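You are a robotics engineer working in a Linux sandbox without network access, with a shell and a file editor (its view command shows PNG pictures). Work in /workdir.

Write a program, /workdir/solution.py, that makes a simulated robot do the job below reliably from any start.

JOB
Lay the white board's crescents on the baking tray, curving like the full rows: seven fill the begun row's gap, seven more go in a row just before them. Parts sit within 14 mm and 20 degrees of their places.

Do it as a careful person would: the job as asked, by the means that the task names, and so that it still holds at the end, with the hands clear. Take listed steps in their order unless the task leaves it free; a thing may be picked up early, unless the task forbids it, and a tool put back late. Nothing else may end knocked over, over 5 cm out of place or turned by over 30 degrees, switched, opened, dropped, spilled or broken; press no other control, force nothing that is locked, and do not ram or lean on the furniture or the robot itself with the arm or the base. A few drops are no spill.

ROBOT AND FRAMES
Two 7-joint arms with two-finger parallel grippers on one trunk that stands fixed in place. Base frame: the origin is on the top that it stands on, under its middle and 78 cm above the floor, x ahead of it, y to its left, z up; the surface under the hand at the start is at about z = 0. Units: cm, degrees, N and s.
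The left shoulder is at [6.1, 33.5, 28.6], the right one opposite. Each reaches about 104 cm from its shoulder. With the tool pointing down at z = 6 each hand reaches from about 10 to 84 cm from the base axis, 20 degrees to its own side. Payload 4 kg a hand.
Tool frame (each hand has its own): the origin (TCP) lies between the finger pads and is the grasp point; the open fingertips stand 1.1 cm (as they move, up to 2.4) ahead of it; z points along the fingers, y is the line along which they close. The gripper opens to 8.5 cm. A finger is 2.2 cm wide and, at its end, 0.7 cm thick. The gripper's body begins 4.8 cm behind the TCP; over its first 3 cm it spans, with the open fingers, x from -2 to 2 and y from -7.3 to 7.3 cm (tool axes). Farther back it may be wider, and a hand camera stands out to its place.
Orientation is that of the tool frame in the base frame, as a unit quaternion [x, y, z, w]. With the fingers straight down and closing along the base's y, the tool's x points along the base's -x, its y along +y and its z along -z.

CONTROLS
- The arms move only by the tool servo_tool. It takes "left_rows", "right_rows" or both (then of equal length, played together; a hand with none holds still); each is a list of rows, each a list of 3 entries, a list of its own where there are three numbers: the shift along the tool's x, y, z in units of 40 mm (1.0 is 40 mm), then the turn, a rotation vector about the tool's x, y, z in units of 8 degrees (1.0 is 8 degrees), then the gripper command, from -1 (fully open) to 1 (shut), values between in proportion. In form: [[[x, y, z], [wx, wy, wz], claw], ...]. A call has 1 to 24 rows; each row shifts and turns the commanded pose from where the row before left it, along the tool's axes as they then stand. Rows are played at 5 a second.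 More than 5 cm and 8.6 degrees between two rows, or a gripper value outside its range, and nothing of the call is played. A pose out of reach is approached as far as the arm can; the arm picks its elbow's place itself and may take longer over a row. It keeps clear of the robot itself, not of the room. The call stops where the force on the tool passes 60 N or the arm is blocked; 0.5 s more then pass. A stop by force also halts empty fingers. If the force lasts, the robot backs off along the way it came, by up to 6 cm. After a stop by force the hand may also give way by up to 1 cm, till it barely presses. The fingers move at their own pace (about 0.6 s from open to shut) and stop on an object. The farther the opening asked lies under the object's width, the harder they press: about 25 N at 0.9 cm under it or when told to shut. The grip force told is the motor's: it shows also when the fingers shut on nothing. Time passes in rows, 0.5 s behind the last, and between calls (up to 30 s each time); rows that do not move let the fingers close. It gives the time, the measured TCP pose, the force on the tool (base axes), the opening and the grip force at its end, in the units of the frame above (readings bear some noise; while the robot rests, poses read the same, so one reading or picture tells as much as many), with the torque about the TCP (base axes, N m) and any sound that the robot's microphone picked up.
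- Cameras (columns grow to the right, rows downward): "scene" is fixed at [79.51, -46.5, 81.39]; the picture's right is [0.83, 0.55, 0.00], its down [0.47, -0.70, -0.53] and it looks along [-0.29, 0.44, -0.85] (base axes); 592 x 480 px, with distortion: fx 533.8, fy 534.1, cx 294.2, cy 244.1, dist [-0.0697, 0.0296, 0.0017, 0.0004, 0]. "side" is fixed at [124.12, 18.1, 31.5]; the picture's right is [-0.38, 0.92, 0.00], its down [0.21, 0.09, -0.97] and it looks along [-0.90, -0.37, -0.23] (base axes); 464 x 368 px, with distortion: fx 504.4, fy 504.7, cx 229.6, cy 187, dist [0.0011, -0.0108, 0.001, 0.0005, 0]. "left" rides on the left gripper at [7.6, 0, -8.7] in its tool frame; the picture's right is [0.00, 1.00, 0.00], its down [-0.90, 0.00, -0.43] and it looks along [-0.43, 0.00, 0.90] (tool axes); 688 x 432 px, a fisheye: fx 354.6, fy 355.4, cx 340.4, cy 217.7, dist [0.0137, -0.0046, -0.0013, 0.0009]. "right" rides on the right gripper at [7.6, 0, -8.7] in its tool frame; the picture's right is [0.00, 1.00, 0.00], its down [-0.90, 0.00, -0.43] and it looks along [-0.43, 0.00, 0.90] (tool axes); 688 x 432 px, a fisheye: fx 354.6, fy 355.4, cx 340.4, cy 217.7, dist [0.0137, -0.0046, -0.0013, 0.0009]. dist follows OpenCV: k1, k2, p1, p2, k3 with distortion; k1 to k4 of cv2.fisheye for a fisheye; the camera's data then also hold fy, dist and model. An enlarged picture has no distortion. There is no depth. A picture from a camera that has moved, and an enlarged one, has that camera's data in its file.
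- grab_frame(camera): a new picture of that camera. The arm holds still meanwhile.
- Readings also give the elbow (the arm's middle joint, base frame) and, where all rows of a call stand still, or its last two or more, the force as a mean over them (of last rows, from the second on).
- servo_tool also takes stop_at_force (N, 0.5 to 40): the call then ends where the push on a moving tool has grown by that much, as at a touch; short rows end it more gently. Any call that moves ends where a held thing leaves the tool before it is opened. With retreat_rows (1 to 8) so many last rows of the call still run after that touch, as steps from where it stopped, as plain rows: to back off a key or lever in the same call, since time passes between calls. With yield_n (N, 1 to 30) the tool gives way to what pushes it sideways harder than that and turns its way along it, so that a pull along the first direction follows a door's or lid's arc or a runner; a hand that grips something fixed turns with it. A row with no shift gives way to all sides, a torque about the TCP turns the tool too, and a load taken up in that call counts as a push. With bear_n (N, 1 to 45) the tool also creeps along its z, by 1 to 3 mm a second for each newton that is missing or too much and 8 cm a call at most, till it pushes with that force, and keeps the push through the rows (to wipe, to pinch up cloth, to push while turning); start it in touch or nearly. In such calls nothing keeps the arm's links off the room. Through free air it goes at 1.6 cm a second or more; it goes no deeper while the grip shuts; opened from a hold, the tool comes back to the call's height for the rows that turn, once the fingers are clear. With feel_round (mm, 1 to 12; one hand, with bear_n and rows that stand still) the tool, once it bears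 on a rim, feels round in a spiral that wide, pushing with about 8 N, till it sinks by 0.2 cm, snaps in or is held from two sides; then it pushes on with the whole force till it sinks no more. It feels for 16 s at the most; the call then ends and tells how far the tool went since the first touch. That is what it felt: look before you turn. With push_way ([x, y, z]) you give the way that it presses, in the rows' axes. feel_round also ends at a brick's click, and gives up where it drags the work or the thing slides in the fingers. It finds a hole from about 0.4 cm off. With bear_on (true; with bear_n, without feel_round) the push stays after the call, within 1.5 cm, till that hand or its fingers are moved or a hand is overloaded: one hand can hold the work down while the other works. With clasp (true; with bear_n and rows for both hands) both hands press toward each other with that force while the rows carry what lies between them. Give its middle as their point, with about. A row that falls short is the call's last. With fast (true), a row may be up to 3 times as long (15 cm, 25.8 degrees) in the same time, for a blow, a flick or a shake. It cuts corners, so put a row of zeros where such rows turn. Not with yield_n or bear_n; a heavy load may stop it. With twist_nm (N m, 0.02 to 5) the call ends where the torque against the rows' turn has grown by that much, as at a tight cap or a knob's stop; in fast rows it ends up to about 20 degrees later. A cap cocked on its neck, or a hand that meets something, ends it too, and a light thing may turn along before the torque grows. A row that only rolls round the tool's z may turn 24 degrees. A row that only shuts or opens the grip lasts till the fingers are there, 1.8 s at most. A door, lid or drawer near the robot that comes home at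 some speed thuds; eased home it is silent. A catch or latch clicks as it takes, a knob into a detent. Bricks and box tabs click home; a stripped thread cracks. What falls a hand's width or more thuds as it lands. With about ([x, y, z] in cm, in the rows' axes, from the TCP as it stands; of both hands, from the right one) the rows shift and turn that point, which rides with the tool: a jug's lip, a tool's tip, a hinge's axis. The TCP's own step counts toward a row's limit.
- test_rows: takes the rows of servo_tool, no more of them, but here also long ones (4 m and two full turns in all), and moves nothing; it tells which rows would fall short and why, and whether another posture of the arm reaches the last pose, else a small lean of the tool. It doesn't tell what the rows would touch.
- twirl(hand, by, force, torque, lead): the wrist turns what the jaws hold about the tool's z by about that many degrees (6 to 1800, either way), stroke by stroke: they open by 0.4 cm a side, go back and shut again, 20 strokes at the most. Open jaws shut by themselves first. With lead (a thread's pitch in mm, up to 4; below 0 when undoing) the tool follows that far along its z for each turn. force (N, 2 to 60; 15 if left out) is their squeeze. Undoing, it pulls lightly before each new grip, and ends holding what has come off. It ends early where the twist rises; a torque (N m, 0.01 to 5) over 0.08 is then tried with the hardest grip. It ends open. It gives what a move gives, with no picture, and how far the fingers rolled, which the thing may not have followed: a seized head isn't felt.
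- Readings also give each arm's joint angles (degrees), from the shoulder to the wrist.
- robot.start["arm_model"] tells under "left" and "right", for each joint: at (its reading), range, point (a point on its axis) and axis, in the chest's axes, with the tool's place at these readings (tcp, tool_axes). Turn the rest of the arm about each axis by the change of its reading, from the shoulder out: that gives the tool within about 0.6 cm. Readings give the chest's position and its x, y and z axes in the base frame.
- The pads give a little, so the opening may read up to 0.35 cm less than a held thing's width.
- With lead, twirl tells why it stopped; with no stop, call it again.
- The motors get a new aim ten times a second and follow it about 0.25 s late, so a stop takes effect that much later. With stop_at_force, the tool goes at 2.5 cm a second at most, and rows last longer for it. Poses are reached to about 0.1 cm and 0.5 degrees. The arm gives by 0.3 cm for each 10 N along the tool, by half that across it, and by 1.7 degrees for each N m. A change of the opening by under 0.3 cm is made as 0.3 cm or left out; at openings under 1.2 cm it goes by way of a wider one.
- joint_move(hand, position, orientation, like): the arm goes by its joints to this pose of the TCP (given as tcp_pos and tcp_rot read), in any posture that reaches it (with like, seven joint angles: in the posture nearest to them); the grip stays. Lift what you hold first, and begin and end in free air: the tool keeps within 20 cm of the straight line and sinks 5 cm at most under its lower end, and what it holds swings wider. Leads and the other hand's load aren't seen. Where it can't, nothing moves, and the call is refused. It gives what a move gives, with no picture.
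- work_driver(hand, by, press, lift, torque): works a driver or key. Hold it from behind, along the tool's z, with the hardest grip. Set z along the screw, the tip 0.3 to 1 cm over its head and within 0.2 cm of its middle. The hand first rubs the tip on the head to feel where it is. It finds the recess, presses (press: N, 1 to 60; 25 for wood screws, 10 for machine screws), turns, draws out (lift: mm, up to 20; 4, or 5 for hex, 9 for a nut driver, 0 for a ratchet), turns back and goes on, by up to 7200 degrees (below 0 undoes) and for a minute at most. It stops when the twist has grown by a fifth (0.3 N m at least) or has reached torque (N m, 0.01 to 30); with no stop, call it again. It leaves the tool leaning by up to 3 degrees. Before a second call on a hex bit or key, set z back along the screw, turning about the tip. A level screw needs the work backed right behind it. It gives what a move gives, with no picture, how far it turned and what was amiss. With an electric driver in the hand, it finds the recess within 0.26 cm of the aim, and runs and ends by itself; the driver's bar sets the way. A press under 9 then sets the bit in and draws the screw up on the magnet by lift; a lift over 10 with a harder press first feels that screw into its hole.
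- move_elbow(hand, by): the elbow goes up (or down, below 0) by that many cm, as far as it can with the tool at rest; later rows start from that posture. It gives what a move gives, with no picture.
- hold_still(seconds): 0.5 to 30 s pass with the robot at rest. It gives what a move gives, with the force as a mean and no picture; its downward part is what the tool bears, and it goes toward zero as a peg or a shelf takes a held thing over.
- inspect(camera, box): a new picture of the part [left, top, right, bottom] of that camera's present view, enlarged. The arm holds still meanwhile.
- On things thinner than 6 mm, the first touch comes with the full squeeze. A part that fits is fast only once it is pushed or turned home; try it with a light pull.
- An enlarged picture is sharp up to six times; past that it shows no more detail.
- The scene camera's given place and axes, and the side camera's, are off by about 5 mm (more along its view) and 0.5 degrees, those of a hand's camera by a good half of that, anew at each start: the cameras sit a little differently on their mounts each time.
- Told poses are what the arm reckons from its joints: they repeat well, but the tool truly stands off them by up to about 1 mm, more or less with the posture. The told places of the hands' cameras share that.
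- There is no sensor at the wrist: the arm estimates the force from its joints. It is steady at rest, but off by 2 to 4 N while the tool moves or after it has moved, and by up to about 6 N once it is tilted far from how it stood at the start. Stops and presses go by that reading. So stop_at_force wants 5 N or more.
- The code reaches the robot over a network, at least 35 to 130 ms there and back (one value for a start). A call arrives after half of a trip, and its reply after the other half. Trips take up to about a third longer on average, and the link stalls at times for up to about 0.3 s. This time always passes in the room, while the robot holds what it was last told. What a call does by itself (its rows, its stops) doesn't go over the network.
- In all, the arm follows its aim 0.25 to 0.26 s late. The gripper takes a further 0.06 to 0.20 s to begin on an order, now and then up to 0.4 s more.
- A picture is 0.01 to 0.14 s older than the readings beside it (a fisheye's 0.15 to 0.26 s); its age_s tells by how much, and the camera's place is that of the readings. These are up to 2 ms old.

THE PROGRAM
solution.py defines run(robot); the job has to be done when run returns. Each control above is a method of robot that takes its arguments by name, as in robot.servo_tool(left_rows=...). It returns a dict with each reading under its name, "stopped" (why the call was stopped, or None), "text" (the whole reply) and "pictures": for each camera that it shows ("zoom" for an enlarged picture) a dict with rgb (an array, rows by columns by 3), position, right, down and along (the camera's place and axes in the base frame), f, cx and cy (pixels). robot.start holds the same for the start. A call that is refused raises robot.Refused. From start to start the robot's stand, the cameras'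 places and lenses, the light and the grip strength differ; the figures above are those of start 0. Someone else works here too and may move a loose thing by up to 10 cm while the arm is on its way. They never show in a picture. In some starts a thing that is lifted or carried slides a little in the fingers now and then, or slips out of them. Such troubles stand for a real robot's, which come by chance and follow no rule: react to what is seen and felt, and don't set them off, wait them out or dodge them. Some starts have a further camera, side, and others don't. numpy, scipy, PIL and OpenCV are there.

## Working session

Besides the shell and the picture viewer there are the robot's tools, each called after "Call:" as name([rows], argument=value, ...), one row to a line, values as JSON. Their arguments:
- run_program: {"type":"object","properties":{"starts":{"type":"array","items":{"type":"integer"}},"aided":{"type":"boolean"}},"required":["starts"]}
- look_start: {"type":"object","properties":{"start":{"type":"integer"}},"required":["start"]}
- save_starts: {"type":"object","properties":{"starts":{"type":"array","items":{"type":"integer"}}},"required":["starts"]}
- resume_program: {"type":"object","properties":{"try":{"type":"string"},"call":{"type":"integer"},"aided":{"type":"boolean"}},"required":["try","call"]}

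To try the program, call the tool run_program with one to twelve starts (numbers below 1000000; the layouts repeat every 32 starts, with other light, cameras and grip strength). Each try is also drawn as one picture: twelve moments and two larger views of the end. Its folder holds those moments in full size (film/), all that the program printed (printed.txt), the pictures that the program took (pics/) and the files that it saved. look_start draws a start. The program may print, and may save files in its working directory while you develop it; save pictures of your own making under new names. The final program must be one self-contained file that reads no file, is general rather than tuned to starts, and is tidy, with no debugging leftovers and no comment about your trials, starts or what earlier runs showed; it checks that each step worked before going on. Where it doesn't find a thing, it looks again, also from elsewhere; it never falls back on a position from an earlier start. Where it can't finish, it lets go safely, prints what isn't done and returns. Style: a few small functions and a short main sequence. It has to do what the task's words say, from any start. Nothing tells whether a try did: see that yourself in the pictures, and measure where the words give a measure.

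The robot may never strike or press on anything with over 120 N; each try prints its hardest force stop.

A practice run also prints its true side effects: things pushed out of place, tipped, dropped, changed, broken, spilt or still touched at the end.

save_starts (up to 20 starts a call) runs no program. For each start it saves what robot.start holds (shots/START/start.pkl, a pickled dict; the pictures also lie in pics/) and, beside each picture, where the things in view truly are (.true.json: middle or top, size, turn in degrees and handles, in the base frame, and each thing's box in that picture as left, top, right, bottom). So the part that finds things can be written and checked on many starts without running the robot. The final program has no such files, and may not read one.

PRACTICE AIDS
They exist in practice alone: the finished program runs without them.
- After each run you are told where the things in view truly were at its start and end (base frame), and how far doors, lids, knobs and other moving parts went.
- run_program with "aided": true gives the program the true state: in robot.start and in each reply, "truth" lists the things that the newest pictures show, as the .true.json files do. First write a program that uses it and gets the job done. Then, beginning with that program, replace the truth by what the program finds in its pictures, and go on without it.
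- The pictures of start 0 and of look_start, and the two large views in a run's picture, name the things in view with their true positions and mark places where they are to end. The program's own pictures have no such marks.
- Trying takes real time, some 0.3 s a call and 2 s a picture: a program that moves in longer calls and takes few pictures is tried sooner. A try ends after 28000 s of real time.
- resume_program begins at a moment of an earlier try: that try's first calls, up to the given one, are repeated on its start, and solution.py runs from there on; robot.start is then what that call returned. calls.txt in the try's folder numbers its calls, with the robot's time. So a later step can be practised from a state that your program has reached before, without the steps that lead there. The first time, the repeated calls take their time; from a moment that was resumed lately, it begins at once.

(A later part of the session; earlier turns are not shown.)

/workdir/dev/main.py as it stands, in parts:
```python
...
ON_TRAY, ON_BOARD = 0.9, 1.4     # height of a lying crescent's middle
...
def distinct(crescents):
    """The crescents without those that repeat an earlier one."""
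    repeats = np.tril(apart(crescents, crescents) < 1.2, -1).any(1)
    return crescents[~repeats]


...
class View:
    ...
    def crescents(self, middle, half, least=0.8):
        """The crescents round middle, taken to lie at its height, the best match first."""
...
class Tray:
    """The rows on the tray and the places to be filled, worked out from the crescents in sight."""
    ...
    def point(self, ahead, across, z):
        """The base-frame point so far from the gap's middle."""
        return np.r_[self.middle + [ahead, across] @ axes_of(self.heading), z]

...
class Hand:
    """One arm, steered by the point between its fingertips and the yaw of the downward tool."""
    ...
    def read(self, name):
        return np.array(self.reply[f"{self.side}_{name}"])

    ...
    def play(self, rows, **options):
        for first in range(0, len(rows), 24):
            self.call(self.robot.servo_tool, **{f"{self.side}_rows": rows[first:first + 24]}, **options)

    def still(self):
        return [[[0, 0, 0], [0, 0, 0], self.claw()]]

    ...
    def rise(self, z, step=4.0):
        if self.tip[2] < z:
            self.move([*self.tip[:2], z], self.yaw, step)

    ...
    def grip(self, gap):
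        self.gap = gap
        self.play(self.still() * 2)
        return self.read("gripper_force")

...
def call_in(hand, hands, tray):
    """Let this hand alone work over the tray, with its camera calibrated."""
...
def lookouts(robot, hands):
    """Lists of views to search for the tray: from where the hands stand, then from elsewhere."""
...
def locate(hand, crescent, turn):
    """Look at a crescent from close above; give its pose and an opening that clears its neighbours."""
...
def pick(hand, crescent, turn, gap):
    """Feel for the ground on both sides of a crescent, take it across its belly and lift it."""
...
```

```bash
cd /workdir; f() { sed -e 's/servo_tool //' -e 's/ q \[[^]]*\]//' -e 's/; the commanded.*//' -e 's/the force on the tool changed by as much as was asked/TOUCH/' | cut -c1-170; }; sed -n '/^18 /,/^210 /p' runs/010_start4/log.txt | grep -v 'new truth: \[\]' | f
```

```text
   >> 14 loose, 14 empty
19 right 10 t 45.0 [65.36, -21.2, 7.36] F [0.4, -0.2, -0.2] gap 2.95 gf 0.1 ez 53.9  
   >> right 90 [65.29, -21.34, 1.4, 51.87] -> [51.4, -14.73, 0.9, -0.51] lean 0.0 3.0
21 right 4 t 47.0 [65.28, -21.3, 4.96] F [0.5, 0.1, 1.7] gap 2.95 gf 0.0 ez 52.9  
22 right 16 t 50.3 [65.33, -21.31, 3.16] F [-1.1, -1.2, 2.0] gap 2.95 gf 0.0 ez 52.0 stopped in row 13 (right hand): TOUCH
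23 right 2 t 51.2 [65.34, -21.29, 3.25] F [-0.6, -1.0, 1.5] gap 2.95 gf 0.0 ez 52.1  
24 right 2 t 52.5 [65.25, -21.34, 3.26] F [-0.8, -1.6, 1.8] gap 1.95 gf 0.5 ez 52.22  
25 right 2 t 53.7 [65.25, -21.33, 3.26] F [-1.0, -1.7, 1.9] gap 1.8 gf 4.4 ez 52.22  
26 right 3 t 54.9 [65.29, -21.33, 3.7] F [-0.4, 0.5, 2.1] gap 1.8 gf 4.3 ez 52.41  
27 right 3 t 56.1 [65.33, -21.32, 4.9] F [-1.1, 2.0, 0.9] gap 1.75 gf 4.5 ez 52.9  
28 right 9 t 58.5 [58.35, -14.89, 5.0] F [-1.9, 2.3, 0.8] gap 1.75 gf 4.4 ez 56.4  
29 grab_frame right new truth: [(58.2, -14.9, 3.1, 84.0, 0), (71.5, -1.8, 1.4, 50.0, 0), (76.9, -5.2, 1.4, 142.0, 0)]
   >>    in hand -0.19 -0.5
30 right 4 t 60.2 [51.39, -14.59, 4.94] F [-2.3, -0.7, 1.8] gap 1.75 gf 4.0 ez 59.7  
31 right 6 t 62.0 [51.39, -14.53, 2.86] F [-1.7, 0.7, 0.9] gap 1.75 gf 4.2 ez 58.51  
32 right 2 t 63.2 [51.4, -14.53, 2.87] F [-1.7, 0.6, 1.0] gap 2.33 gf 0.0 ez 58.51  
33 right 5 t 64.8 [51.39, -14.52, 4.94] F [-0.5, 0.8, -0.1] gap 2.33 gf 0.1 ez 59.59  
34 right 2 t 65.8 [51.4, -14.5, 7.36] F [0.9, 1.1, 0.0] gap 2.33 gf 0.1 ez 60.81  
35 grab_frame right new truth: [(51.3, -14.6, 0.9, 84.0, 0)]
   >>    laid [0.06, 0.12, 0.0, 0.48]
36 right 10 t 68.7 [65.46, -14.74, 7.32] F [-1.5, 1.3, 1.6] gap 3.0 gf 0.1 ez 52.49  
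   >> right 90 [65.56, -14.94, 1.4, 63.51] -> [51.44, -10.86, 0.9, -0.51] lean 0.0 3.0
38 right 4 t 70.6 [65.55, -14.95, 4.91] F [-0.5, 0.8, 3.4] gap 3.0 gf 0.0 ez 51.4  
39 right 16 t 73.8 [65.49, -14.93, 3.15] F [-1.4, 0.4, 4.0] gap 3.0 gf 0.1 ez 50.59 stopped in row 13 (right hand): TOUCH
40 right 2 t 74.8 [65.57, -15.02, 3.25] F [-1.0, 1.7, 3.1] gap 3.0 gf 0.0 ez 50.59  
41 right 2 t 76.0 [65.55, -14.99, 3.25] F [-2.4, 1.5, 2.8] gap 2.0 gf 0.1 ez 50.59  
42 right 2 t 77.0 [65.54, -15.0, 3.25] F [-2.5, 1.5, 2.9] gap 1.8 gf 4.6 ez 50.59  
43 right 3 t 78.2 [65.56, -14.88, 3.62] F [-1.8, 0.5, 1.9] gap 1.8 gf 3.3 ez 50.79  
44 right 3 t 79.3 [65.55, -14.99, 4.99] F [-1.1, 0.3, 1.1] gap 1.8 gf 4.0 ez 51.51  
45 right 10 t 82.0 [58.41, -10.89, 4.93] F [-0.1, 0.5, 2.7] gap 1.8 gf 3.5 ez 55.61  
46 grab_frame right new truth: [(58.3, -10.9, 3.1, 85.0, 0)]
   >>    in hand -0.06 0.6
47 right 4 t 83.6 [51.36, -10.81, 4.97] F [0.9, 0.3, 1.0] gap 1.8 gf 3.9 ez 59.01  
48 right 6 t 85.4 [51.37, -10.81, 2.78] F [-1.0, -0.7, 1.3] gap 1.8 gf 3.3 ez 57.82  
49 right 2 t 86.7 [51.44, -10.78, 2.82] F [-0.4, -0.6, 1.8] gap 2.35 gf 0.1 ez 57.82  
50 right 5 t 88.2 [51.49, -10.76, 4.95] F [-0.4, 1.7, 1.3] gap 2.35 gf 0.0 ez 58.89  
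51 right 2 t 89.3 [51.42, -10.76, 7.34] F [-1.3, -1.0, 0.0] gap 2.35 gf 0.0 ez 60.0  
52 grab_frame right new truth: [(51.4, -10.7, 0.9, 84.0, 0)]
   >>    laid [0.03, 0.07, 0.0, -2.03]
53 right 7 t 91.5 [65.55, -28.5, 7.27] F [-2.0, 2.0, 2.0] gap 3.05 gf 0.1 ez 54.09  
   >> right 90 [65.44, -28.53, 1.4, 312.2] -> [51.34, -22.46, 0.9, -0.51] lean 0.0 3.0
55 right 4 t 93.5 [65.41, -28.5, 4.91] F [-0.7, 1.4, 1.0] gap 3.05 gf 0.0 ez 53.2  
56 right 16 t 96.5 [65.45, -28.54, 3.16] F [0.3, 1.2, 2.9] gap 3.05 gf 0.4 ez 52.3 stopped in row 12 (right hand): TOUCH
57 right 2 t 97.6 [65.46, -28.53, 3.26] F [0.2, 0.9, 1.2] gap 3.05 gf 0.2 ez 52.41  
58 right 2 t 98.8 [65.46, -28.53, 3.26] F [0.2, 0.9, 1.3] gap 2.05 gf 0.0 ez 52.41  
59 right 2 t 99.7 [65.46, -28.53, 3.27] F [0.2, 0.9, 1.4] gap 1.8 gf 3.3 ez 52.41  
60 right 3 t 100.9 [65.48, -28.55, 3.67] F [-2.1, 1.3, 0.2] gap 1.8 gf 3.5 ez 52.6  
61 right 3 t 102.2 [65.42, -28.54, 4.92] F [-1.5, 0.2, -0.8] gap 1.8 gf 3.8 ez 53.2  
62 right 7 t 104.2 [58.22, -22.51, 4.97] F [-4.1, 0.3, 0.8] gap 1.8 gf 3.3 ez 57.52  
63 grab_frame right new truth: [(58.2, -22.5, 3.1, 85.0, 0)]
   >>    in hand -0.09 -0.1
64 right 4 t 105.8 [51.3, -22.41, 4.97] F [-1.4, 0.3, 1.5] gap 1.8 gf 3.5 ez 60.7  
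65 right 6 t 107.6 [51.3, -22.45, 2.87] F [-2.1, -0.1, 1.2] gap 1.8 gf 3.4 ez 59.52  
66 right 2 t 108.8 [51.35, -22.4, 2.87] F [-2.4, -0.6, 2.9] gap 2.25 gf 0.0 ez 59.51  
67 right 5 t 110.4 [51.34, -22.42, 4.97] F [-1.4, 0.8, 0.5] gap 2.27 gf 0.0 ez 60.69  
68 right 2 t 111.3 [51.37, -22.41, 7.3] F [-1.5, 2.1, -0.3] gap 2.25 gf 0.1 ez 61.81  
69 grab_frame right new truth: [(51.3, -22.4, 0.9, 84.0, 0)]
   >>    laid [0.12, -0.01, 0.0, 0.02]
70 right 8 t 113.8 [65.86, -8.07, 7.34] F [-3.3, -0.2, 1.8] gap 2.95 gf 0.0 ez 50.11  
   >> right 90 [65.73, -8.3, 1.4, 316.08] -> [51.47, -7.0, 0.9, -0.51] lean 0.0 3.0
72 right 4 t 115.8 [65.66, -8.32, 4.96] F [-1.3, 0.9, 0.8] gap 2.95 gf 0.0 ez 49.3  
73 right 16 t 119.0 [65.75, -8.26, 3.15] F [-1.0, 1.4, 1.1] gap 2.95 gf 0.0 ez 48.4 stopped in row 13 (right hand): TOUCH
74 right 2 t 120.0 [65.73, -8.27, 3.24] F [-0.6, 1.1, 0.3] gap 2.95 gf 0.0 ez 48.5  
75 right 2 t 121.4 [65.75, -8.26, 3.25] F [-0.9, 1.7, 0.5] gap 1.95 gf 0.4 ez 48.21  
76 right 2 t 123.4 [65.74, -8.26, 3.26] F [-1.2, 1.7, 0.1] gap 1.73 gf 0.8 ez 48.21 stopped in row 2 (right hand): the held thing left the tool
   >> Looking again: stopped in row 2 (right hand): the held thing left the tool
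77 right 2 t 124.6 [65.74, -8.26, 3.25] F [-1.0, 1.7, 0.0] gap 2.33 gf 0.1 ez 48.21  
78 right 6 t 126.4 [65.7, -8.28, 7.37] F [-2.2, 1.0, 0.4] gap 2.33 gf 0.1 ez 50.39  
79 right 9 t 128.8 [66.22, -22.9, 27.4] F [-0.6, 0.8, 0.6] gap 2.33 gf 0.1 ez 58.4  
80 grab_frame right new truth: [(65.6, -8.2, 1.4, 42.0, 0)]
81 right 5 t 131.9 [66.26, -6.81, 27.37] F [-2.4, 0.0, 2.2] gap 2.33 gf 0.0 ez 53.19  
   >> 11 loose, 11 empty
83 right 7 t 135.2 [66.13, -1.86, 7.34] F [0.3, -0.2, 1.5] gap 3.0 gf 0.0 ez 46.91  
   >> right 90 [66.19, -1.94, 1.4, 315.9] -> [51.51, -3.13, 0.9, -0.51] lean 0.0 3.0
85 right 4 t 137.1 [66.14, -1.87, 4.97] F [-1.1, 0.2, 0.6] gap 3.0 gf 0.1 ez 46.0  
86 right 16 t 140.2 [66.25, -1.96, 3.14] F [-1.5, 0.4, 1.9] gap 3.0 gf 0.1 ez 45.1 stopped in row 12 (right hand): TOUCH
87 right 2 t 141.2 [66.24, -1.97, 3.27] F [-0.6, -0.1, 0.7] gap 3.0 gf 0.1 ez 45.1  
88 right 2 t 142.4 [66.24, -1.96, 3.27] F [-0.6, -0.1, 0.6] gap 2.0 gf 0.0 ez 45.21  
89 right 2 t 144.3 [66.24, -1.96, 3.27] F [-0.6, 0.0, 0.7] gap 1.88 gf 4.1 ez 45.09 stopped in row 2 (right hand): the held thing left the tool
   >> Looking again: stopped in row 2 (right hand): the held thing left the tool
90 right 4 t 145.7 [66.23, -1.93, 4.99] F [-1.8, 1.5, -0.6] gap 1.85 gf 2.8 ez 45.89  
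91 right 2 t 146.7 [66.22, -1.93, 4.95] F [-1.9, 1.5, -0.5] gap 1.85 gf 2.9 ez 45.91  
92 right 5 t 148.4 [66.17, -1.96, 3.26] F [-0.4, 2.3, 0.3] gap 1.85 gf 2.7 ez 45.21  
93 right 2 t 149.7 [66.16, -1.96, 3.25] F [-0.4, 2.4, -1.2] gap 2.27 gf 0.0 ez 45.21  
94 right 4 t 151.1 [66.18, -1.92, 4.93] F [-3.0, 1.2, -0.3] gap 2.27 gf 0.0 ez 45.99  
95 right 2 t 152.1 [66.17, -1.92, 4.9] F [-3.0, 1.2, -0.3] gap 2.27 gf 0.1 ez 45.99  
96 right 4 t 153.5 [66.18, -1.93, 7.36] F [-0.9, 0.0, -0.7] gap 2.27 gf 0.1 ez 47.01  
97 right 9 t 156.0 [58.13, -22.89, 27.27] F [-2.5, 0.1, 1.9] gap 2.27 gf 0.0 ez 64.19  
98 grab_frame right new truth: [(66.1, -1.9, 1.4, 42.0, 0)]
99 right 6 t 159.3 [58.31, -6.82, 27.3] F [-1.3, 0.4, 1.5] gap 2.27 gf 0.1 ez 60.6  
   >> 11 loose, 11 empty
101 right 9 t 163.2 [70.78, -28.48, 7.32] F [-0.3, 1.7, 3.4] gap 3.0 gf 0.0 ez 50.11  
   >> right 90 [70.51, -28.67, 1.4, 319.69] -> [51.3, -26.33, 0.9, -0.51] lean 0.0 3.0
103 right 4 t 165.1 [70.5, -28.61, 4.89] F [-0.6, 0.9, 1.8] gap 3.0 gf 0.0 ez 49.3  
104 right 16 t 168.1 [70.51, -28.66, 3.15] F [-1.4, 0.5, 3.0] gap 3.0 gf 0.0 ez 48.4 stopped in row 12 (right hand): TOUCH
105 right 2 t 169.1 [70.54, -28.66, 3.25] F [-1.1, 0.4, 2.2] gap 3.0 gf 0.0 ez 48.5  
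106 right 2 t 170.5 [70.54, -28.66, 3.25] F [-1.1, 0.4, 2.2] gap 2.0 gf 0.2 ez 48.5  
107 right 2 t 172.3 [70.54, -28.66, 3.25] F [-1.1, 0.5, 2.2] gap 1.93 gf 0.1 ez 48.5 stopped in row 2 (right hand): the held thing left the tool
   >> Looking again: stopped in row 2 (right hand): the held thing left the tool
108 right 2 t 173.8 [70.54, -28.66, 3.25] F [-1.1, 0.5, 2.2] gap 2.27 gf 0.0 ez 48.5  
109 right 6 t 175.6 [70.54, -28.68, 7.42] F [-2.5, -0.3, 1.5] gap 2.27 gf 0.1 ez 50.39  
110 right 7 t 177.6 [62.18, -22.82, 27.34] F [-2.3, 2.1, -0.9] gap 2.27 gf 0.0 ez 61.7  
111 grab_frame right new truth: [(70.4, -28.6, 1.4, 45.0, 0)]
112 right 6 t 180.6 [62.28, -6.83, 27.26] F [-1.4, 1.5, -1.1] gap 2.27 gf 0.1 ez 57.29  
   >> 11 loose, 11 empty
114 right 11 t 184.6 [70.72, -21.43, 7.36] F [0.4, 0.4, 0.2] gap 3.0 gf 0.1 ez 49.68  
   >> right 90 [70.83, -21.67, 1.4, 56.5] -> [51.3, -26.33, 0.9, -0.51] lean 0.0 3.0
116 right 4 t 186.6 [70.82, -21.66, 4.95] F [-1.5, 2.4, 1.9] gap 3.0 gf 0.1 ez 48.5  
117 right 16 t 189.7 [70.79, -21.66, 3.15] F [-0.6, 1.8, 3.6] gap 3.0 gf 0.0 ez 47.7 stopped in row 13 (right hand): TOUCH
118 right 2 t 190.7 [70.83, -21.69, 3.23] F [0.4, 1.4, 3.0] gap 3.0 gf 0.1 ez 47.8  
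119 right 2 t 191.9 [70.83, -21.69, 3.22] F [0.3, 1.5, 3.0] gap 2.0 gf 0.0 ez 47.8  
120 right 2 t 193.8 [70.83, -21.69, 3.23] F [0.2, 1.4, 3.1] gap 1.85 gf 4.0 ez 47.8 stopped in row 2 (right hand): the held thing left the tool
   >> Looking again: stopped in row 2 (right hand): the held thing left the tool
121 right 4 t 195.2 [70.8, -21.68, 5.01] F [0.2, -0.5, -0.2] gap 1.8 gf 3.3 ez 48.61  
122 right 2 t 196.2 [70.79, -21.68, 5.0] F [0.2, -0.5, -0.1] gap 1.8 gf 2.9 ez 48.61  
123 right 5 t 197.8 [70.85, -21.65, 3.25] F [-3.0, 1.3, 0.9] gap 1.8 gf 3.1 ez 47.71  
124 right 2 t 199.2 [70.85, -21.65, 3.24] F [-3.2, 1.2, 0.1] gap 2.27 gf 0.0 ez 47.71  
125 right 4 t 200.6 [70.79, -21.68, 4.96] F [-2.3, 2.7, 0.8] gap 2.27 gf 0.0 ez 48.61  
126 right 2 t 201.6 [70.78, -21.68, 4.94] F [-2.2, 2.7, 0.9] gap 2.27 gf 0.0 ez 48.59  
127 right 4 t 203.0 [70.82, -21.66, 7.42] F [-1.5, 2.9, 1.4] gap 2.27 gf 0.0 ez 49.59  
128 right 9 t 205.4 [66.26, -22.86, 27.43] F [-1.8, 0.6, 2.3] gap 2.27 gf 0.1 ez 58.3  
129 grab_frame right new truth: [(70.8, -21.7, 1.4, 143.0, 0)]
130 right 5 t 208.3 [66.33, -6.88, 27.3] F [-1.8, 1.4, 2.7] gap 2.27 gf 0.0 ez 53.0  
   >> 11 loose, 11 empty
132 right 7 t 211.5 [70.85, -15.35, 7.31] F [-1.8, 0.8, 0.3] gap 2.95 gf 0.0 ez 47.71  
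   >> right 90 [70.84, -15.53, 1.4, 326.2] -> [51.37, -18.6, 0.9, -0.51] lean 0.0 3.0
134 right 4 t 213.5 [70.91, -15.52, 4.97] F [-0.1, 1.7, 0.6] gap 2.95 gf 0.0 ez 46.8  
135 right 16 t 216.5 [70.88, -15.54, 3.18] F [-2.2, -0.3, 1.3] gap 2.95 gf 0.6 ez 45.9 stopped in row 12 (right hand): TOUCH
136 right 2 t 217.5 [70.87, -15.55, 3.24] F [-1.7, 0.4, -0.6] gap 2.95 gf 0.1 ez 45.99  
137 right 2 t 218.7 [70.87, -15.55, 3.24] F [-2.0, 0.5, 0.4] gap 2.0 gf 0.4 ez 45.99  
138 right 2 t 220.5 [70.86, -15.54, 3.25] F [-2.2, 0.5, 0.0] gap 1.73 gf 0.5 ez 45.99 stopped in row 2 (right hand): the held thing left the tool
   >> Looking again: stopped in row 2 (right hand): the held thing left the tool
139 right 2 t 221.7 [70.86, -15.53, 3.24] F [-2.1, 0.4, 0.0] gap 2.33 gf 0.1 ez 45.99  
140 right 6 t 223.5 [70.83, -15.54, 7.36] F [-0.5, 0.1, 1.9] gap 2.33 gf 0.1 ez 47.8  
141 right 8 t 225.7 [58.15, -22.74, 27.43] F [-1.7, 0.7, -1.2] gap 2.33 gf 0.0 ez 64.2  
142 grab_frame right new truth: [(70.8, -15.4, 1.4, 52.0, 0)]
143 right 6 t 229.0 [58.33, -6.75, 27.4] F [-2.1, -0.4, 1.1] gap 2.33 gf 0.2 ez 60.62  
   >> 11 loose, 11 empty
145 right 10 t 232.9 [71.47, -8.24, 7.36] F [-0.5, 0.7, -1.2] gap 3.05 gf 0.0 ez 44.2  
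   >> right 90 [71.28, -8.49, 1.4, 63.41] -> [51.47, -7.0, 0.9, -0.51] lean 0.0 3.0
147 right 4 t 234.9 [71.32, -8.41, 4.95] F [-1.3, 0.7, 1.4] gap 3.05 gf 0.0 ez 43.6  
148 right 16 t 238.1 [71.34, -8.52, 3.15] F [-2.1, 0.5, 1.9] gap 3.05 gf 0.0 ez 42.8 stopped in row 13 (right hand): TOUCH
149 right 2 t 239.1 [71.32, -8.55, 3.23] F [-1.7, 0.9, 0.6] gap 3.05 gf 0.0 ez 42.89  
150 right 2 t 240.3 [71.32, -8.55, 3.23] F [-1.6, 0.8, 0.7] gap 2.05 gf 0.1 ez 42.89  
151 right 2 t 241.9 [71.32, -8.55, 3.23] F [-1.7, 0.9, 0.8] gap 1.88 gf 3.9 ez 42.89 stopped in row 2 (right hand): the held thing left the tool
   >> Looking again: stopped in row 2 (right hand): the held thing left the tool
152 right 4 t 243.4 [71.31, -8.54, 5.03] F [0.1, 1.8, -0.4] gap 1.73 gf 0.2 ez 43.59 stopped in row 4 (right hand): the held thing left the tool
153 right 16 t 245.3 [71.35, -8.51, 4.09] F [-0.6, 1.3, 2.0] gap 1.73 gf 0.0 ez 43.2 stopped in row 6 (right hand): TOUCH
154 right 2 t 246.5 [71.33, -8.51, 4.18] F [-0.8, 1.8, 1.2] gap 2.33 gf 0.2 ez 43.2  
155 right 5 t 248.1 [71.29, -8.51, 7.45] F [-0.1, -0.3, 1.8] gap 2.33 gf 0.0 ez 44.49  
156 right 9 t 250.5 [62.24, -22.84, 27.46] F [-2.6, 0.9, 1.9] gap 2.33 gf 0.0 ez 61.7  
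157 grab_frame right new truth: [(72.8, -9.7, 1.4, 166.0, 0)]
158 right 6 t 253.3 [62.29, -6.75, 27.39] F [-1.9, 1.3, 0.7] gap 2.33 gf 0.1 ez 57.31  
   >> 11 loose, 11 empty
160 right 7 t 256.2 [71.56, -1.64, 7.39] F [-1.7, 1.2, 0.3] gap 3.0 gf 0.1 ez 42.39  
   >> right 90 [71.66, -1.81, 1.4, 326.16] -> [51.51, -3.13, 0.9, -0.51] lean 2.5 3.0
162 right 4 t 258.2 [71.54, -1.86, 4.97] F [-1.8, 0.9, 1.0] gap 3.0 gf 0.1 ez 41.29  
163 right 16 t 261.1 [71.57, -1.82, 3.24] F [-0.4, 0.3, 2.5] gap 3.0 gf 0.0 ez 40.1 stopped in row 12 (right hand): TOUCH
164 right 2 t 262.1 [71.57, -1.83, 3.32] F [-0.8, 0.3, 1.6] gap 3.0 gf 0.1 ez 40.2  
165 right 2 t 263.3 [71.58, -1.83, 3.32] F [-0.8, 0.1, 1.6] gap 2.0 gf 0.2 ez 40.2  
166 right 2 t 264.3 [71.58, -1.83, 3.32] F [-0.9, 0.3, 1.8] gap 1.8 gf 3.7 ez 40.2  
167 right 3 t 265.5 [71.6, -1.83, 3.7] F [-2.5, 0.6, 1.6] gap 1.8 gf 4.2 ez 40.29  
168 right 3 t 266.7 [71.58, -1.84, 4.93] F [-1.4, -0.3, 3.1] gap 1.8 gf 4.1 ez 40.79  
169 right 6 t 268.5 [58.41, -3.19, 5.01] F [-0.2, -0.2, 0.5] gap 1.8 gf 3.8 ez 53.31  
170 grab_frame right new truth: [(58.3, -3.3, 3.0, 84.0, 2)]
   >>    in hand -0.23 -2.0
171 right 4 t 270.1 [51.51, -2.98, 5.01] F [0.8, 1.5, 0.6] gap 1.8 gf 4.0 ez 56.81  
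172 right 6 t 271.9 [51.51, -2.89, 2.97] F [-1.1, 1.8, 2.4] gap 1.8 gf 3.6 ez 55.69  
173 right 2 t 273.1 [51.55, -2.97, 2.96] F [-1.2, 1.4, 2.4] gap 2.33 gf 0.1 ez 55.69  
174 right 4 t 274.5 [51.55, -2.9, 4.91] F [-0.5, 1.5, 1.5] gap 2.33 gf 0.0 ez 56.7  
175 right 2 t 275.5 [51.54, -2.89, 7.38] F [-0.6, 2.0, -0.6] gap 2.33 gf 0.1 ez 57.91  
176 grab_frame right new truth: [(51.4, -3.0, 0.9, 85.0, 0)]
   >>    laid [-0.01, 0.05, 0.0, 1.79]
177 right 14 t 279.1 [72.87, -9.44, 7.34] F [-3.0, 0.4, -0.7] gap 3.05 gf 0.1 ez 42.52  
   >> right 90 [72.79, -9.59, 1.4, 81.94] -> [51.47, -7.0, 0.9, -0.51] lean 0.0 3.0
179 right 4 t 281.1 [72.79, -9.58, 4.93] F [-1.1, -0.2, 2.0] gap 3.05 gf 0.0 ez 41.41  
180 right 16 t 284.2 [72.84, -9.56, 3.15] F [-1.9, -0.5, 2.8] gap 3.05 gf 0.1 ez 40.61 stopped in row 12 (right hand): TOUCH
181 right 2 t 285.1 [72.85, -9.55, 3.24] F [-1.6, -0.7, 2.2] gap 3.05 gf 0.0 ez 40.71  
182 right 2 t 286.4 [72.86, -9.55, 3.25] F [-1.6, 0.3, 2.0] gap 2.05 gf 0.1 ez 40.71  
183 right 2 t 287.4 [72.85, -9.55, 3.25] F [-1.6, 0.3, 1.9] gap 1.68 gf 0.8 ez 40.71  
184 right 2 t 288.4 [72.86, -9.55, 3.24] F [-1.6, 0.2, 1.9] gap 1.95 gf 0.1 ez 40.71  
185 right 2 t 289.9 [72.86, -9.55, 3.25] F [-1.4, 0.2, 1.9] gap 1.6 gf 2.0 ez 40.71 stopped in row 2 (right hand): the held thing left the tool
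   >> Looking again: stopped in row 2 (right hand): the held thing left the tool
186 right 4 t 291.3 [72.82, -9.61, 4.99] F [-0.5, -0.1, 0.1] gap 1.6 gf 2.3 ez 41.91  
187 right 2 t 292.3 [72.81, -9.61, 4.98] F [-0.6, -0.1, 0.1] gap 1.6 gf 1.9 ez 41.91  
188 right 5 t 293.9 [72.74, -9.58, 3.24] F [-0.2, 0.5, 0.3] gap 1.6 gf 1.6 ez 41.3  
189 right 2 t 295.1 [72.77, -9.57, 3.24] F [-0.2, -0.5, 2.6] gap 2.27 gf 0.1 ez 41.0  
190 right 4 t 296.6 [72.77, -9.55, 4.95] F [-1.2, 0.6, 0.8] gap 2.27 gf 0.1 ez 41.71  
191 right 2 t 297.6 [72.76, -9.56, 4.92] F [-1.3, 0.6, 0.7] gap 2.27 gf 0.1 ez 41.71  
192 right 4 t 298.9 [72.81, -9.56, 7.32] F [-2.5, 0.5, 0.0] gap 2.27 gf 0.0 ez 42.4  
193 right 11 t 301.8 [66.24, -22.9, 27.37] F [-1.9, 1.1, 0.3] gap 2.27 gf 0.0 ez 58.4  
194 grab_frame right new truth: [(65.7, -8.2, 1.4, 42.0, 0), (66.1, -1.8, 1.4, 42.0, 0), (72.7, -9.7, 1.4, 168.0, 0), (76.2, -24.9, 1.4, 120.0, 0)]
195 right 5 t 304.4 [66.29, -6.87, 27.32] F [-0.3, 1.2, -0.7] gap 2.27 gf 0.1 ez 53.1  
   >> 10 loose, 10 empty
197 right 9 t 307.8 [76.42, -24.62, 7.4] F [-1.7, 0.3, 0.9] gap 3.0 gf 0.1 ez 42.29  
   >> right 90 [76.29, -24.76, 1.4, 35.17] -> [51.3, -26.33, 0.9, -0.51] lean 0.0 3.0
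199 right 4 t 309.9 [76.32, -24.71, 4.9] F [-1.0, 0.8, 1.4] gap 3.0 gf 0.1 ez 41.6  
200 right 16 t 313.1 [76.3, -24.75, 3.15] F [-1.1, 0.3, 2.2] gap 3.0 gf 0.5 ez 41.19 stopped in row 13 (right hand): TOUCH
201 right 2 t 314.1 [76.33, -24.75, 3.25] F [-0.6, 0.7, 1.2] gap 3.0 gf 0.1 ez 41.3  
202 right 2 t 315.8 [76.33, -24.74, 3.25] F [-0.6, 0.6, 1.2] gap 2.0 gf 0.1 ez 41.3  
203 right 2 t 317.3 [76.33, -24.75, 3.26] F [-0.5, 0.6, 1.2] gap 1.8 gf 1.5 ez 41.3 stopped in row 2 (right hand): the held thing left the tool
   >> Looking again: stopped in row 2 (right hand): the held thing left the tool
204 right 4 t 318.7 [76.33, -24.75, 5.02] F [0.5, -0.1, 1.6] gap 1.8 gf 1.9 ez 42.1  
205 right 2 t 319.7 [76.31, -24.76, 4.98] F [0.4, -0.1, 1.5] gap 1.8 gf 1.5 ez 42.1  
206 right 5 t 321.3 [76.28, -24.78, 3.26] F [-1.0, 0.1, 2.4] gap 1.8 gf 1.9 ez 40.99  
207 right 2 t 322.6 [76.28, -24.77, 3.26] F [-1.0, 0.2, 2.0] gap 2.35 gf 0.0 ez 40.99  
208 right 4 t 324.0 [76.3, -24.7, 4.95] F [-1.5, -0.5, 0.4] gap 2.35 gf 0.2 ez 41.59  
209 right 2 t 325.0 [76.3, -24.7, 4.93] F [-1.5, -0.5, 0.4] gap 2.35 gf 0.0 ez 41.59  
210 right 4 t 326.4 [76.26, -24.76, 7.33] F [0.1, 1.5, 1.7] gap 2.35 gf 0.1 ez 42.51  
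```

```bash
cd /workdir && cat > dev/f.sh <<'E'
#!/bin/bash
sed -e 's/servo_tool //' -e 's/ q \[[^]]*\]//' -e 's/; the commanded.*//' -e 's/the force on the tool changed by as much as was asked/TOUCH/' -e 's/stopped in row \([0-9]*\) ([a-z]* hand): /row \1 /' -e 's/ ez [0-9.]*//' | grep -v 'new truth: \[\]' | cut -c1-170
E
chmod +x dev/f.sh; cat > dev/grips.py <<'E'
import sys,re
# one line per pick: touch z, then (gap, force) of each still call
for d in sys.argv[1:]:
    print('==',d);cur=None;pt=0
    for l in open(d+'/log.txt'):
        m=re.match(r'\s+>> (left|right) (-?90) (\[.*?\]) -> .* lean ([\d.]+)',l)
        if m:
            if cur: print(cur)
            cur='%s %s %s L%s:'%(m[1][0],m[2],m[3],m[4]);n=0;continue
        m=re.match(r'(\d+) servo_tool (\w+) (\d+) t ([\d.]+) \[(.*?)\] F \[(.*?)\] gap ([\d.-]+) gf ([\d.-]+)',l)
        if m and cur:
            n+=1
            if n==2: cur+=' #%s z%s'%(m[1],m[5].split(',')[2].strip())
            if 3<n<12 and float(m[7])<2.2: cur+=' %s%s/%s%s'%('' if m[3]=='2' else '^',m[7],m[8],'!' if 'left the tool' in l else '')
        if 'Looking again' in l and cur: cur+='  <<'+l.split(':',1)[1].strip()[-28:] if 'held' not in l else '  <<left'
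    print(cur)
E
python3 dev/grips.py runs/010_start21 runs/010_start23
```

```text
== runs/010_start21
r 90 [65.35, -1.91, 1.4, 93.66] L0.0: #23 z3.13 2.04/0.0 1.43/25.4  <<s have not found a crescent.
r 90 [61.18, 2.87, 1.4, 105.31] L0.0: #37 z3.14 1.99/1.3 1.71/6.3 ^1.71/6.6 ^1.71/6.9 ^1.71/6.6 ^1.71/6.7 ^1.71/6.7
r 90 [56.82, 8.04, 1.4, -2.88] L0.0: #54 z3.14 2.04/0.1 1.79/3.7 ^1.79/4.1 ^1.79/4.5 ^1.79/4.3 ^1.79/4.3 ^1.79/3.9
r 90 [70.4, -7.03, 1.4, -5.84] L0.0: #71 z3.14 2.04/0.0 1.76/6.2 ^1.76/5.6 ^1.76/5.7 ^1.71/5.7 ^1.71/5.7 ^1.71/6.3
r 90 [52.85, 12.89, 1.4, -2.27] L0.0: #88 z3.14 1.99/0.4 1.68/0.1!  <<left
r 90 [74.25, -3.59, 1.4, 1.27] L5.2: #101 z3.32 1.99/0.1 1.71/0.0!  <<left
l 90 [69.64, 1.66, 1.4, 98.77] L0.0: #124 z3.13 1.96/0.3 1.71/6.9 ^1.71/7.0 ^1.71/6.8 ^1.71/7.3 ^1.71/6.9 ^1.71/6.8
l 90 [65.55, 6.22, 1.4, 7.99] L0.0: #141 z3.12 2.04/0.0 1.71/7.2  <<s have not found a crescent.  <<t is no longer where it was.
l 90 [62.18, 3.92, 1.4, 110.43] L0.0: #162 z3.14 2.04/0.1 1.65/0.0!  <<left
l 90 [56.74, 16.7, 1.4, 7.78] L0.0: #175 z3.14 1.99/0.0 1.71/0.1!  <<left
l 90 [67.08, 12.78, 1.4, 24.42] L0.0: #188 z3.13 2.04/0.0 1.79/4.0 ^1.79/4.8 ^1.79/4.0 ^1.79/3.3 ^1.79/4.1 ^1.79/3.6
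l 90 [75.79, 3.03, 1.4, 77.31] L7.6: #205 z3.29 2.04/0.7 1.79/4.0 ^1.79/4.0 ^1.79/3.6 ^1.79/4.2 ^1.79/3.8 ^1.79/3.6
l 90 [62.84, 17.94, 1.4, 99.96] L0.0: #222 z3.13 2.04/0.0 1.76/5.7 ^1.76/5.6 ^1.76/5.7 ^1.76/5.8 ^1.76/5.1 ^1.76/5.2
l 90 [71.94, 7.75, 1.4, 101.89] L0.0: #239 z3.13 1.99/0.5 1.68/0.0!  <<left
l 90 [65.45, -1.88, 1.4, 93.39] L0.0: #252 z3.11 1.99/0.1 1.71/0.1 1.99/0.0 1.57/0.1!  <<left
l 90 [53.04, 12.98, 1.4, -1.04] L0.0: #267 z3.13 1.96/0.0 1.68/0.0 1.96/0.0 1.6/0.4 1.99/0.1 1.48/2.8 ^1.48/2.9 ^1.48/2.9
l 90 [62.23, 3.86, 1.4, 110.61] L0.0: #288 z3.14 2.04/0.1 1.68/0.4 1.96/0.0 1.6/1.7 ^1.6/1.5 ^1.6/1.1 ^1.6/1.3 ^1.6/1.2
r 90 [74.37, -3.69, 1.4, 0.41] L5.3: #310 z3.34 2.04/0.0 1.71/0.1 1.99/0.0 1.57/1.0 2.04/0.1 1.43/0.3!  <<left
r 90 [65.6, 6.26, 1.4, 8.91] L0.2: #327 z3.13 1.99/0.2 1.76/5.0 ^1.76/4.5 ^1.76/4.3 ^1.76/4.5 ^1.76/4.4 ^1.76/4.8
r 90 [56.98, 16.65, 1.4, 5.9] L0.0: #344 z3.14 1.99/0.0 1.71/0.0 1.99/0.0 1.51/0.1 1.99/0.0 1.48/0.8  <<s have not found a crescent.
l 90 [71.92, 7.75, 1.4, 101.98] L0.0: #364 z3.14 1.99/0.1 1.68/0.0 1.99/0.1 1.6/0.2 1.99/0.1 1.48/3.1 ^1.48/2.6 ^1.48/2.7
l 90 [65.48, -1.83, 1.4, 93.36] L0.0: #385 z3.11 1.96/0.1 1.65/0.0 1.96/0.0 1.57/0.7 1.96/0.1 1.48/0.1!  <<left
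r 90 [74.56, -3.6, 1.4, 0.71] L5.6: #404 z3.31 2.04/0.0 1.65/0.1 2.04/0.0 1.57/0.1 2.04/0.0 1.43/0.3  <<s have not found a crescent.
r 90 [57.08, 16.57, 1.4, 5.13] L0.0: #422 z3.13 1.96/0.0 1.65/0.0 1.96/0.0 1.57/0.0 1.96/0.0 1.48/1.0  <<s have not found a crescent.
r 90 [65.5, -1.89, 1.4, 93.68] L0.0: #440 z3.14 1.96/0.1 1.68/0.0 1.96/0.0 1.57/0.1 1.96/0.0 1.43/1.8 ^1.43/1.3 ^1.43/2.3
r 90 [74.52, -3.72, 1.4, -0.37] L5.5: #461 z3.34 1.99/0.1 1.71/0.4 1.99/0.0 1.51/0.1 1.99/0.1 1.43/0.0  <<s have not found a crescent.
r 90 [57.16, 16.7, 1.4, 6.97] L0.2: #479 z3.15 2.04/0.0 1.71/0.1 2.04/0.0 1.51/0.1 2.04/0.0 1.48/1.0  <<s have not found a crescent.
r 90 [74.54, -3.66, 1.4, -1.08] L5.5: #497 z3.33 1.96/0.0 1.65/0.1 1.96/0.1 1.57/0.0 1.96/0.1 1.48/0.4  <<s have not found a crescent.
r 90 [57.23, 16.67, 1.4, 5.2] L0.2: #515 z3.13 1.96/0.0 1.68/0.0 1.96/0.0 1.57/0.1 1.96/0.0 1.48/0.3  <<s have not found a crescent.
r 90 [74.51, -3.63, 1.4, -1.03] L5.5: #533 z3.31 1.96/0.1 1.68/0.2 1.96/0.1 1.57/0.2 1.96/0.0 1.43/1.5  <<s have not found a crescent.
r 90 [57.3, 16.64, 1.4, 5.0] L0.3: #551 z3.14 1.99/0.1 1.71/0.2 1.99/0.1 1.51/0.2 1.99/0.1 1.48/1.4  <<s have not found a crescent.
== runs/010_start23
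r 90 [59.53, -35.94, 1.4, 46.26] L0.0: #26 z3.15 2.01/0.2 1.83/2.5 ^1.83/2.5 ^1.83/2.1 ^1.83/2.5 ^1.83/2.3 ^1.83/2.3
r 90 [60.29, -29.62, 1.4, 57.95] L0.0: #43 z3.16 2.01/0.1 1.8/2.7 ^1.83/2.9 ^1.83/3.0 ^1.8/2.4 ^1.8/3.3 ^1.8/2.9
r 90 [59.1, -43.22, 1.4, 306.18] L0.0: #60 z3.14 2.01/0.5 1.8/2.7 ^1.8/2.4 ^1.8/2.9 ^1.8/3.2 ^1.8/2.9 ^1.8/2.5
r 90 [61.04, -23.1, 1.4, 309.82] L0.0: #77 z3.15 2.01/0.8 1.8/2.6 ^1.8/3.1 ^1.8/2.4 ^1.8/2.7 ^1.8/2.6 ^1.8/2.9
r 90 [62.14, -16.77, 1.4, 310.13] L0.0: #94 z3.14 2.01/0.3 1.8/3.4 ^1.8/3.4 ^1.8/3.1 ^1.8/3.1 ^1.8/2.3 ^1.8/2.8
r 90 [64.17, -43.75, 1.4, 313.74] L0.0: #111 z3.14 2.01/0.3 1.8/3.3 ^1.8/3.4 ^1.8/2.7 ^1.8/3.1 ^1.8/3.1 ^1.8/3.2
r 90 [64.96, -36.83, 1.4, 51.32] L0.0: #128 z3.16 1.95/0.1 1.8/2.7 ^1.8/2.4 ^1.8/3.5 ^1.8/2.8 ^1.8/3.0 ^1.8/3.3
r 90 [65.67, -30.65, 1.4, 320.64] L0.0: #145 z3.14 2.01/0.6 1.8/2.9 ^1.8/3.3 ^1.8/3.2 ^1.8/3.3 ^1.8/2.8 ^1.8/3.1
r 90 [66.57, -23.69, 1.4, 57.95] L0.0: #162 z3.16 2.01/0.4 1.8/3.1 ^1.8/2.9 ^1.8/2.9 ^1.8/2.8 ^1.8/2.7 ^1.8/3.2
r 90 [67.47, -17.15, 1.4, 320.5] L0.0: #179 z3.16 2.01/0.6 1.8/3.1 ^1.8/3.4 ^1.8/2.7 ^1.8/2.8 ^1.8/2.8 ^1.8/3.2
r 90 [70.21, -40.45, 1.4, 29.37] L0.0: #196 z3.14 2.01/0.6 1.8/3.1 ^1.8/2.9 ^1.8/2.9 ^1.8/2.3 ^1.8/2.8 ^1.8/2.9
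r 90 [71.53, -27.4, 1.4, 336.88] L0.0: #213 z3.17 2.01/0.0 1.8/3.0 ^1.8/3.2 ^1.8/2.7 ^1.8/3.1 ^1.8/2.3 ^1.8/3.0
r 90 [71.05, -34.3, 1.4, 53.95] L0.0: #230 z3.14 2.01/0.8 1.8/2.5 ^1.8/2.9 ^1.8/2.7 ^1.8/3.7 ^1.8/3.0 ^1.8/3.0
r 90 [72.47, -20.82, 1.4, 52.61] L0.0: #247 z3.14 2.01/0.4 1.8/2.5 ^1.8/3.2 ^1.8/2.8 ^1.8/3.1 ^1.8/3.4 ^1.8/3.4
```

```bash
cd /workdir && python3 dev/grips.py runs/010_start4 | cut -c1-150; cat > dev/exp_grip.py <<'E'

class _Done(Exception): pass
_count=[0]
def squeeze(hand):
    out=[]
    for gap in (1.92,1.87,1.83,1.80,1.77,1.74,1.71):
        hand.grip(2.25)
        fs=[];gs=[]
        try:
            for k in range(3):
                if k==0: hand.grip(gap)
                else: hand.play(hand.still())
                fs.append(float(hand.read('gripper_force')));gs.append(float(hand.read('finger_gap')))
        except Trouble as e: fs.append(-9)
        out.append('%.2f:%.2f/%s'%(gap,np.mean(gs) if gs else 0,','.join('%.1f'%f for f in fs)))
    print(' '.join(out))
    hand.grip(2.3);hand.rise(5,1)
    _count[0]+=1
    raise _Done
def run(robot):
    hands=[Hand(robot,'left'),Hand(robot,'right')]
    seen=[v.crescents(np.r_[v.eye[:2]+28*v.axes[:2,2],ON_TRAY],36) for v in next(lookouts(robot,hands))]
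    tray=Tray(distinct(np.concatenate(seen)))
    hand=min(hands,key=lambda hand:np.linalg.norm(hand.shoulder[:2]-tray.middle))
    call_in(hand,hands,tray)
    for a,v,t in ((14,-6.4,52),(14.1,0,64)):
        c=np.r_[tray.point(a,v,1.4),tray.heading+t]
        try:
            c,gap=locate(hand,c,90);pick(hand,c,90,gap)
        except _Done: pass
        except Trouble as e: print(e)
E
cat dev/main.py dev/exp_grip.py > solution.py
```

```text
== runs/010_start4
r 90 [65.29, -21.34, 1.4, 51.87] L0.0: #22 z3.16 1.95/0.5 1.8/4.4 ^1.8/4.3 ^1.75/4.5 ^1.75/4.4 ^1.75/4.0 ^1.75/4.2
r 90 [65.56, -14.94, 1.4, 63.51] L0.0: #39 z3.15 2.0/0.1 1.8/4.6 ^1.8/3.3 ^1.8/4.0 ^1.8/3.5 ^1.8/3.9 ^1.8/3.3
r 90 [65.44, -28.53, 1.4, 312.2] L0.0: #56 z3.16 2.05/0.0 1.8/3.3 ^1.8/3.5 ^1.8/3.8 ^1.8/3.3 ^1.8/3.5 ^1.8/3.4
r 90 [65.73, -8.3, 1.4, 316.08] L0.0: #73 z3.15 1.95/0.4 1.73/0.8!  <<left
r 90 [66.19, -1.94, 1.4, 315.9] L0.0: #86 z3.14 2.0/0.0 1.88/4.1!  <<left ^1.85/2.8 1.85/2.9 ^1.85/2.7
r 90 [70.51, -28.67, 1.4, 319.69] L0.0: #104 z3.15 2.0/0.2 1.93/0.1!  <<left
r 90 [70.83, -21.67, 1.4, 56.5] L0.0: #117 z3.15 2.0/0.0 1.85/4.0!  <<left ^1.8/3.3 1.8/2.9 ^1.8/3.1
r 90 [70.84, -15.53, 1.4, 326.2] L0.0: #135 z3.18 2.0/0.4 1.73/0.5!  <<left
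r 90 [71.28, -8.49, 1.4, 63.41] L0.0: #148 z3.15 2.05/0.1 1.88/3.9!  <<left ^1.73/0.2! ^1.73/0.0
r 90 [71.66, -1.81, 1.4, 326.16] L2.5: #163 z3.24 2.0/0.2 1.8/3.7 ^1.8/4.2 ^1.8/4.1 ^1.8/3.8 ^1.8/4.0 ^1.8/3.6
r 90 [72.79, -9.59, 1.4, 81.94] L0.0: #180 z3.15 2.05/0.1 1.68/0.8 1.95/0.1 1.6/2.0!  <<left ^1.6/2.3 1.6/1.9 ^1.6/1.6
r 90 [76.29, -24.76, 1.4, 35.17] L0.0: #200 z3.15 2.0/0.1 1.8/1.5!  <<left ^1.8/1.9 1.8/1.5 ^1.8/1.9
r 90 [76.66, -18.68, 1.4, 60.28] L1.4: #218 z3.2 2.0/0.5 1.8/4.6 ^1.75/4.2 ^1.75/4.4 ^1.75/3.8 ^1.75/3.5 ^1.75/4.6
r 90 [76.52, -11.83, 1.4, 342.57] L4.1: #235 z3.31 2.05/0.1 1.75/10.2  <<s have not found a crescent.
r 90 [77.01, -5.19, 1.4, 58.22] L8.6: #249 z3.45 2.05/0.0 1.8/4.6 ^1.8/3.6 ^1.8/4.3 ^1.8/4.5 ^1.8/4.7 ^1.8/4.6
r 90 [65.73, -8.26, 1.4, 317.11] L0.0: #266 z3.15 2.05/0.0 1.73/1.8 ^1.73/1.4 ^1.73/1.6 ^1.73/2.3 ^1.73/1.9 ^1.73/1.8
r 90 [66.2, -2.0, 1.4, 317.53] L0.0: #283 z3.17 2.0/0.0 1.8/3.7 ^1.8/3.9 ^1.8/3.6 ^1.8/4.2 ^1.8/3.5 ^1.8/3.7
r 90 [70.56, -28.75, 1.4, 320.81] L0.0: #300 z3.16 2.05/0.1 1.75/2.9 ^1.75/2.1 ^1.75/2.3 ^1.75/2.4 ^1.75/1.5 ^1.75/2.8
r 90 [70.95, -15.48, 1.4, 328.9] L0.0: #317 z3.15 2.0/0.0 1.75/0.5 2.05/0.0 1.68/2.3 ^1.68/2.7 ^1.68/2.8 ^1.68/2.3 ^1.68/1.9
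r 90 [70.9, -21.6, 1.4, 58.74] L0.0: #336 z3.15 2.05/0.0 1.8/3.5 ^1.8/3.9 ^1.8/3.3 ^1.8/3.3 ^1.8/3.5 ^1.8/3.5
r 90 [72.75, -9.54, 1.4, 84.23] L0.0: #353 z3.16 2.05/0.1 1.68/0.9 1.95/0.1 1.65/2.1!  <<left ^1.6/2.1 1.6/2.1 ^1.6/1.5
r 90 [76.37, -24.83, 1.4, 35.84] L0.0: #373 z3.15 2.0/0.0 1.8/2.3 ^1.8/2.2 ^1.8/2.3 ^1.8/2.5 ^1.8/1.7 ^1.8/2.3
r 90 [76.61, -11.63, 1.4, 347.05] L4.3: #390 z3.3 1.95/0.3 2.05/0.0 1.68/3.0 ^1.68/2.5 ^1.68/2.3 ^1.68/2.7 ^1.68/2.7
r 90 [72.76, -9.45, 1.4, 86.17] L0.0: #409 z3.13 2.05/0.1 1.73/0.2 2.05/0.0 1.6/1.5 2.0/0.1 1.55/2.8 ^1.55/2.7 ^1.55/2.9
```

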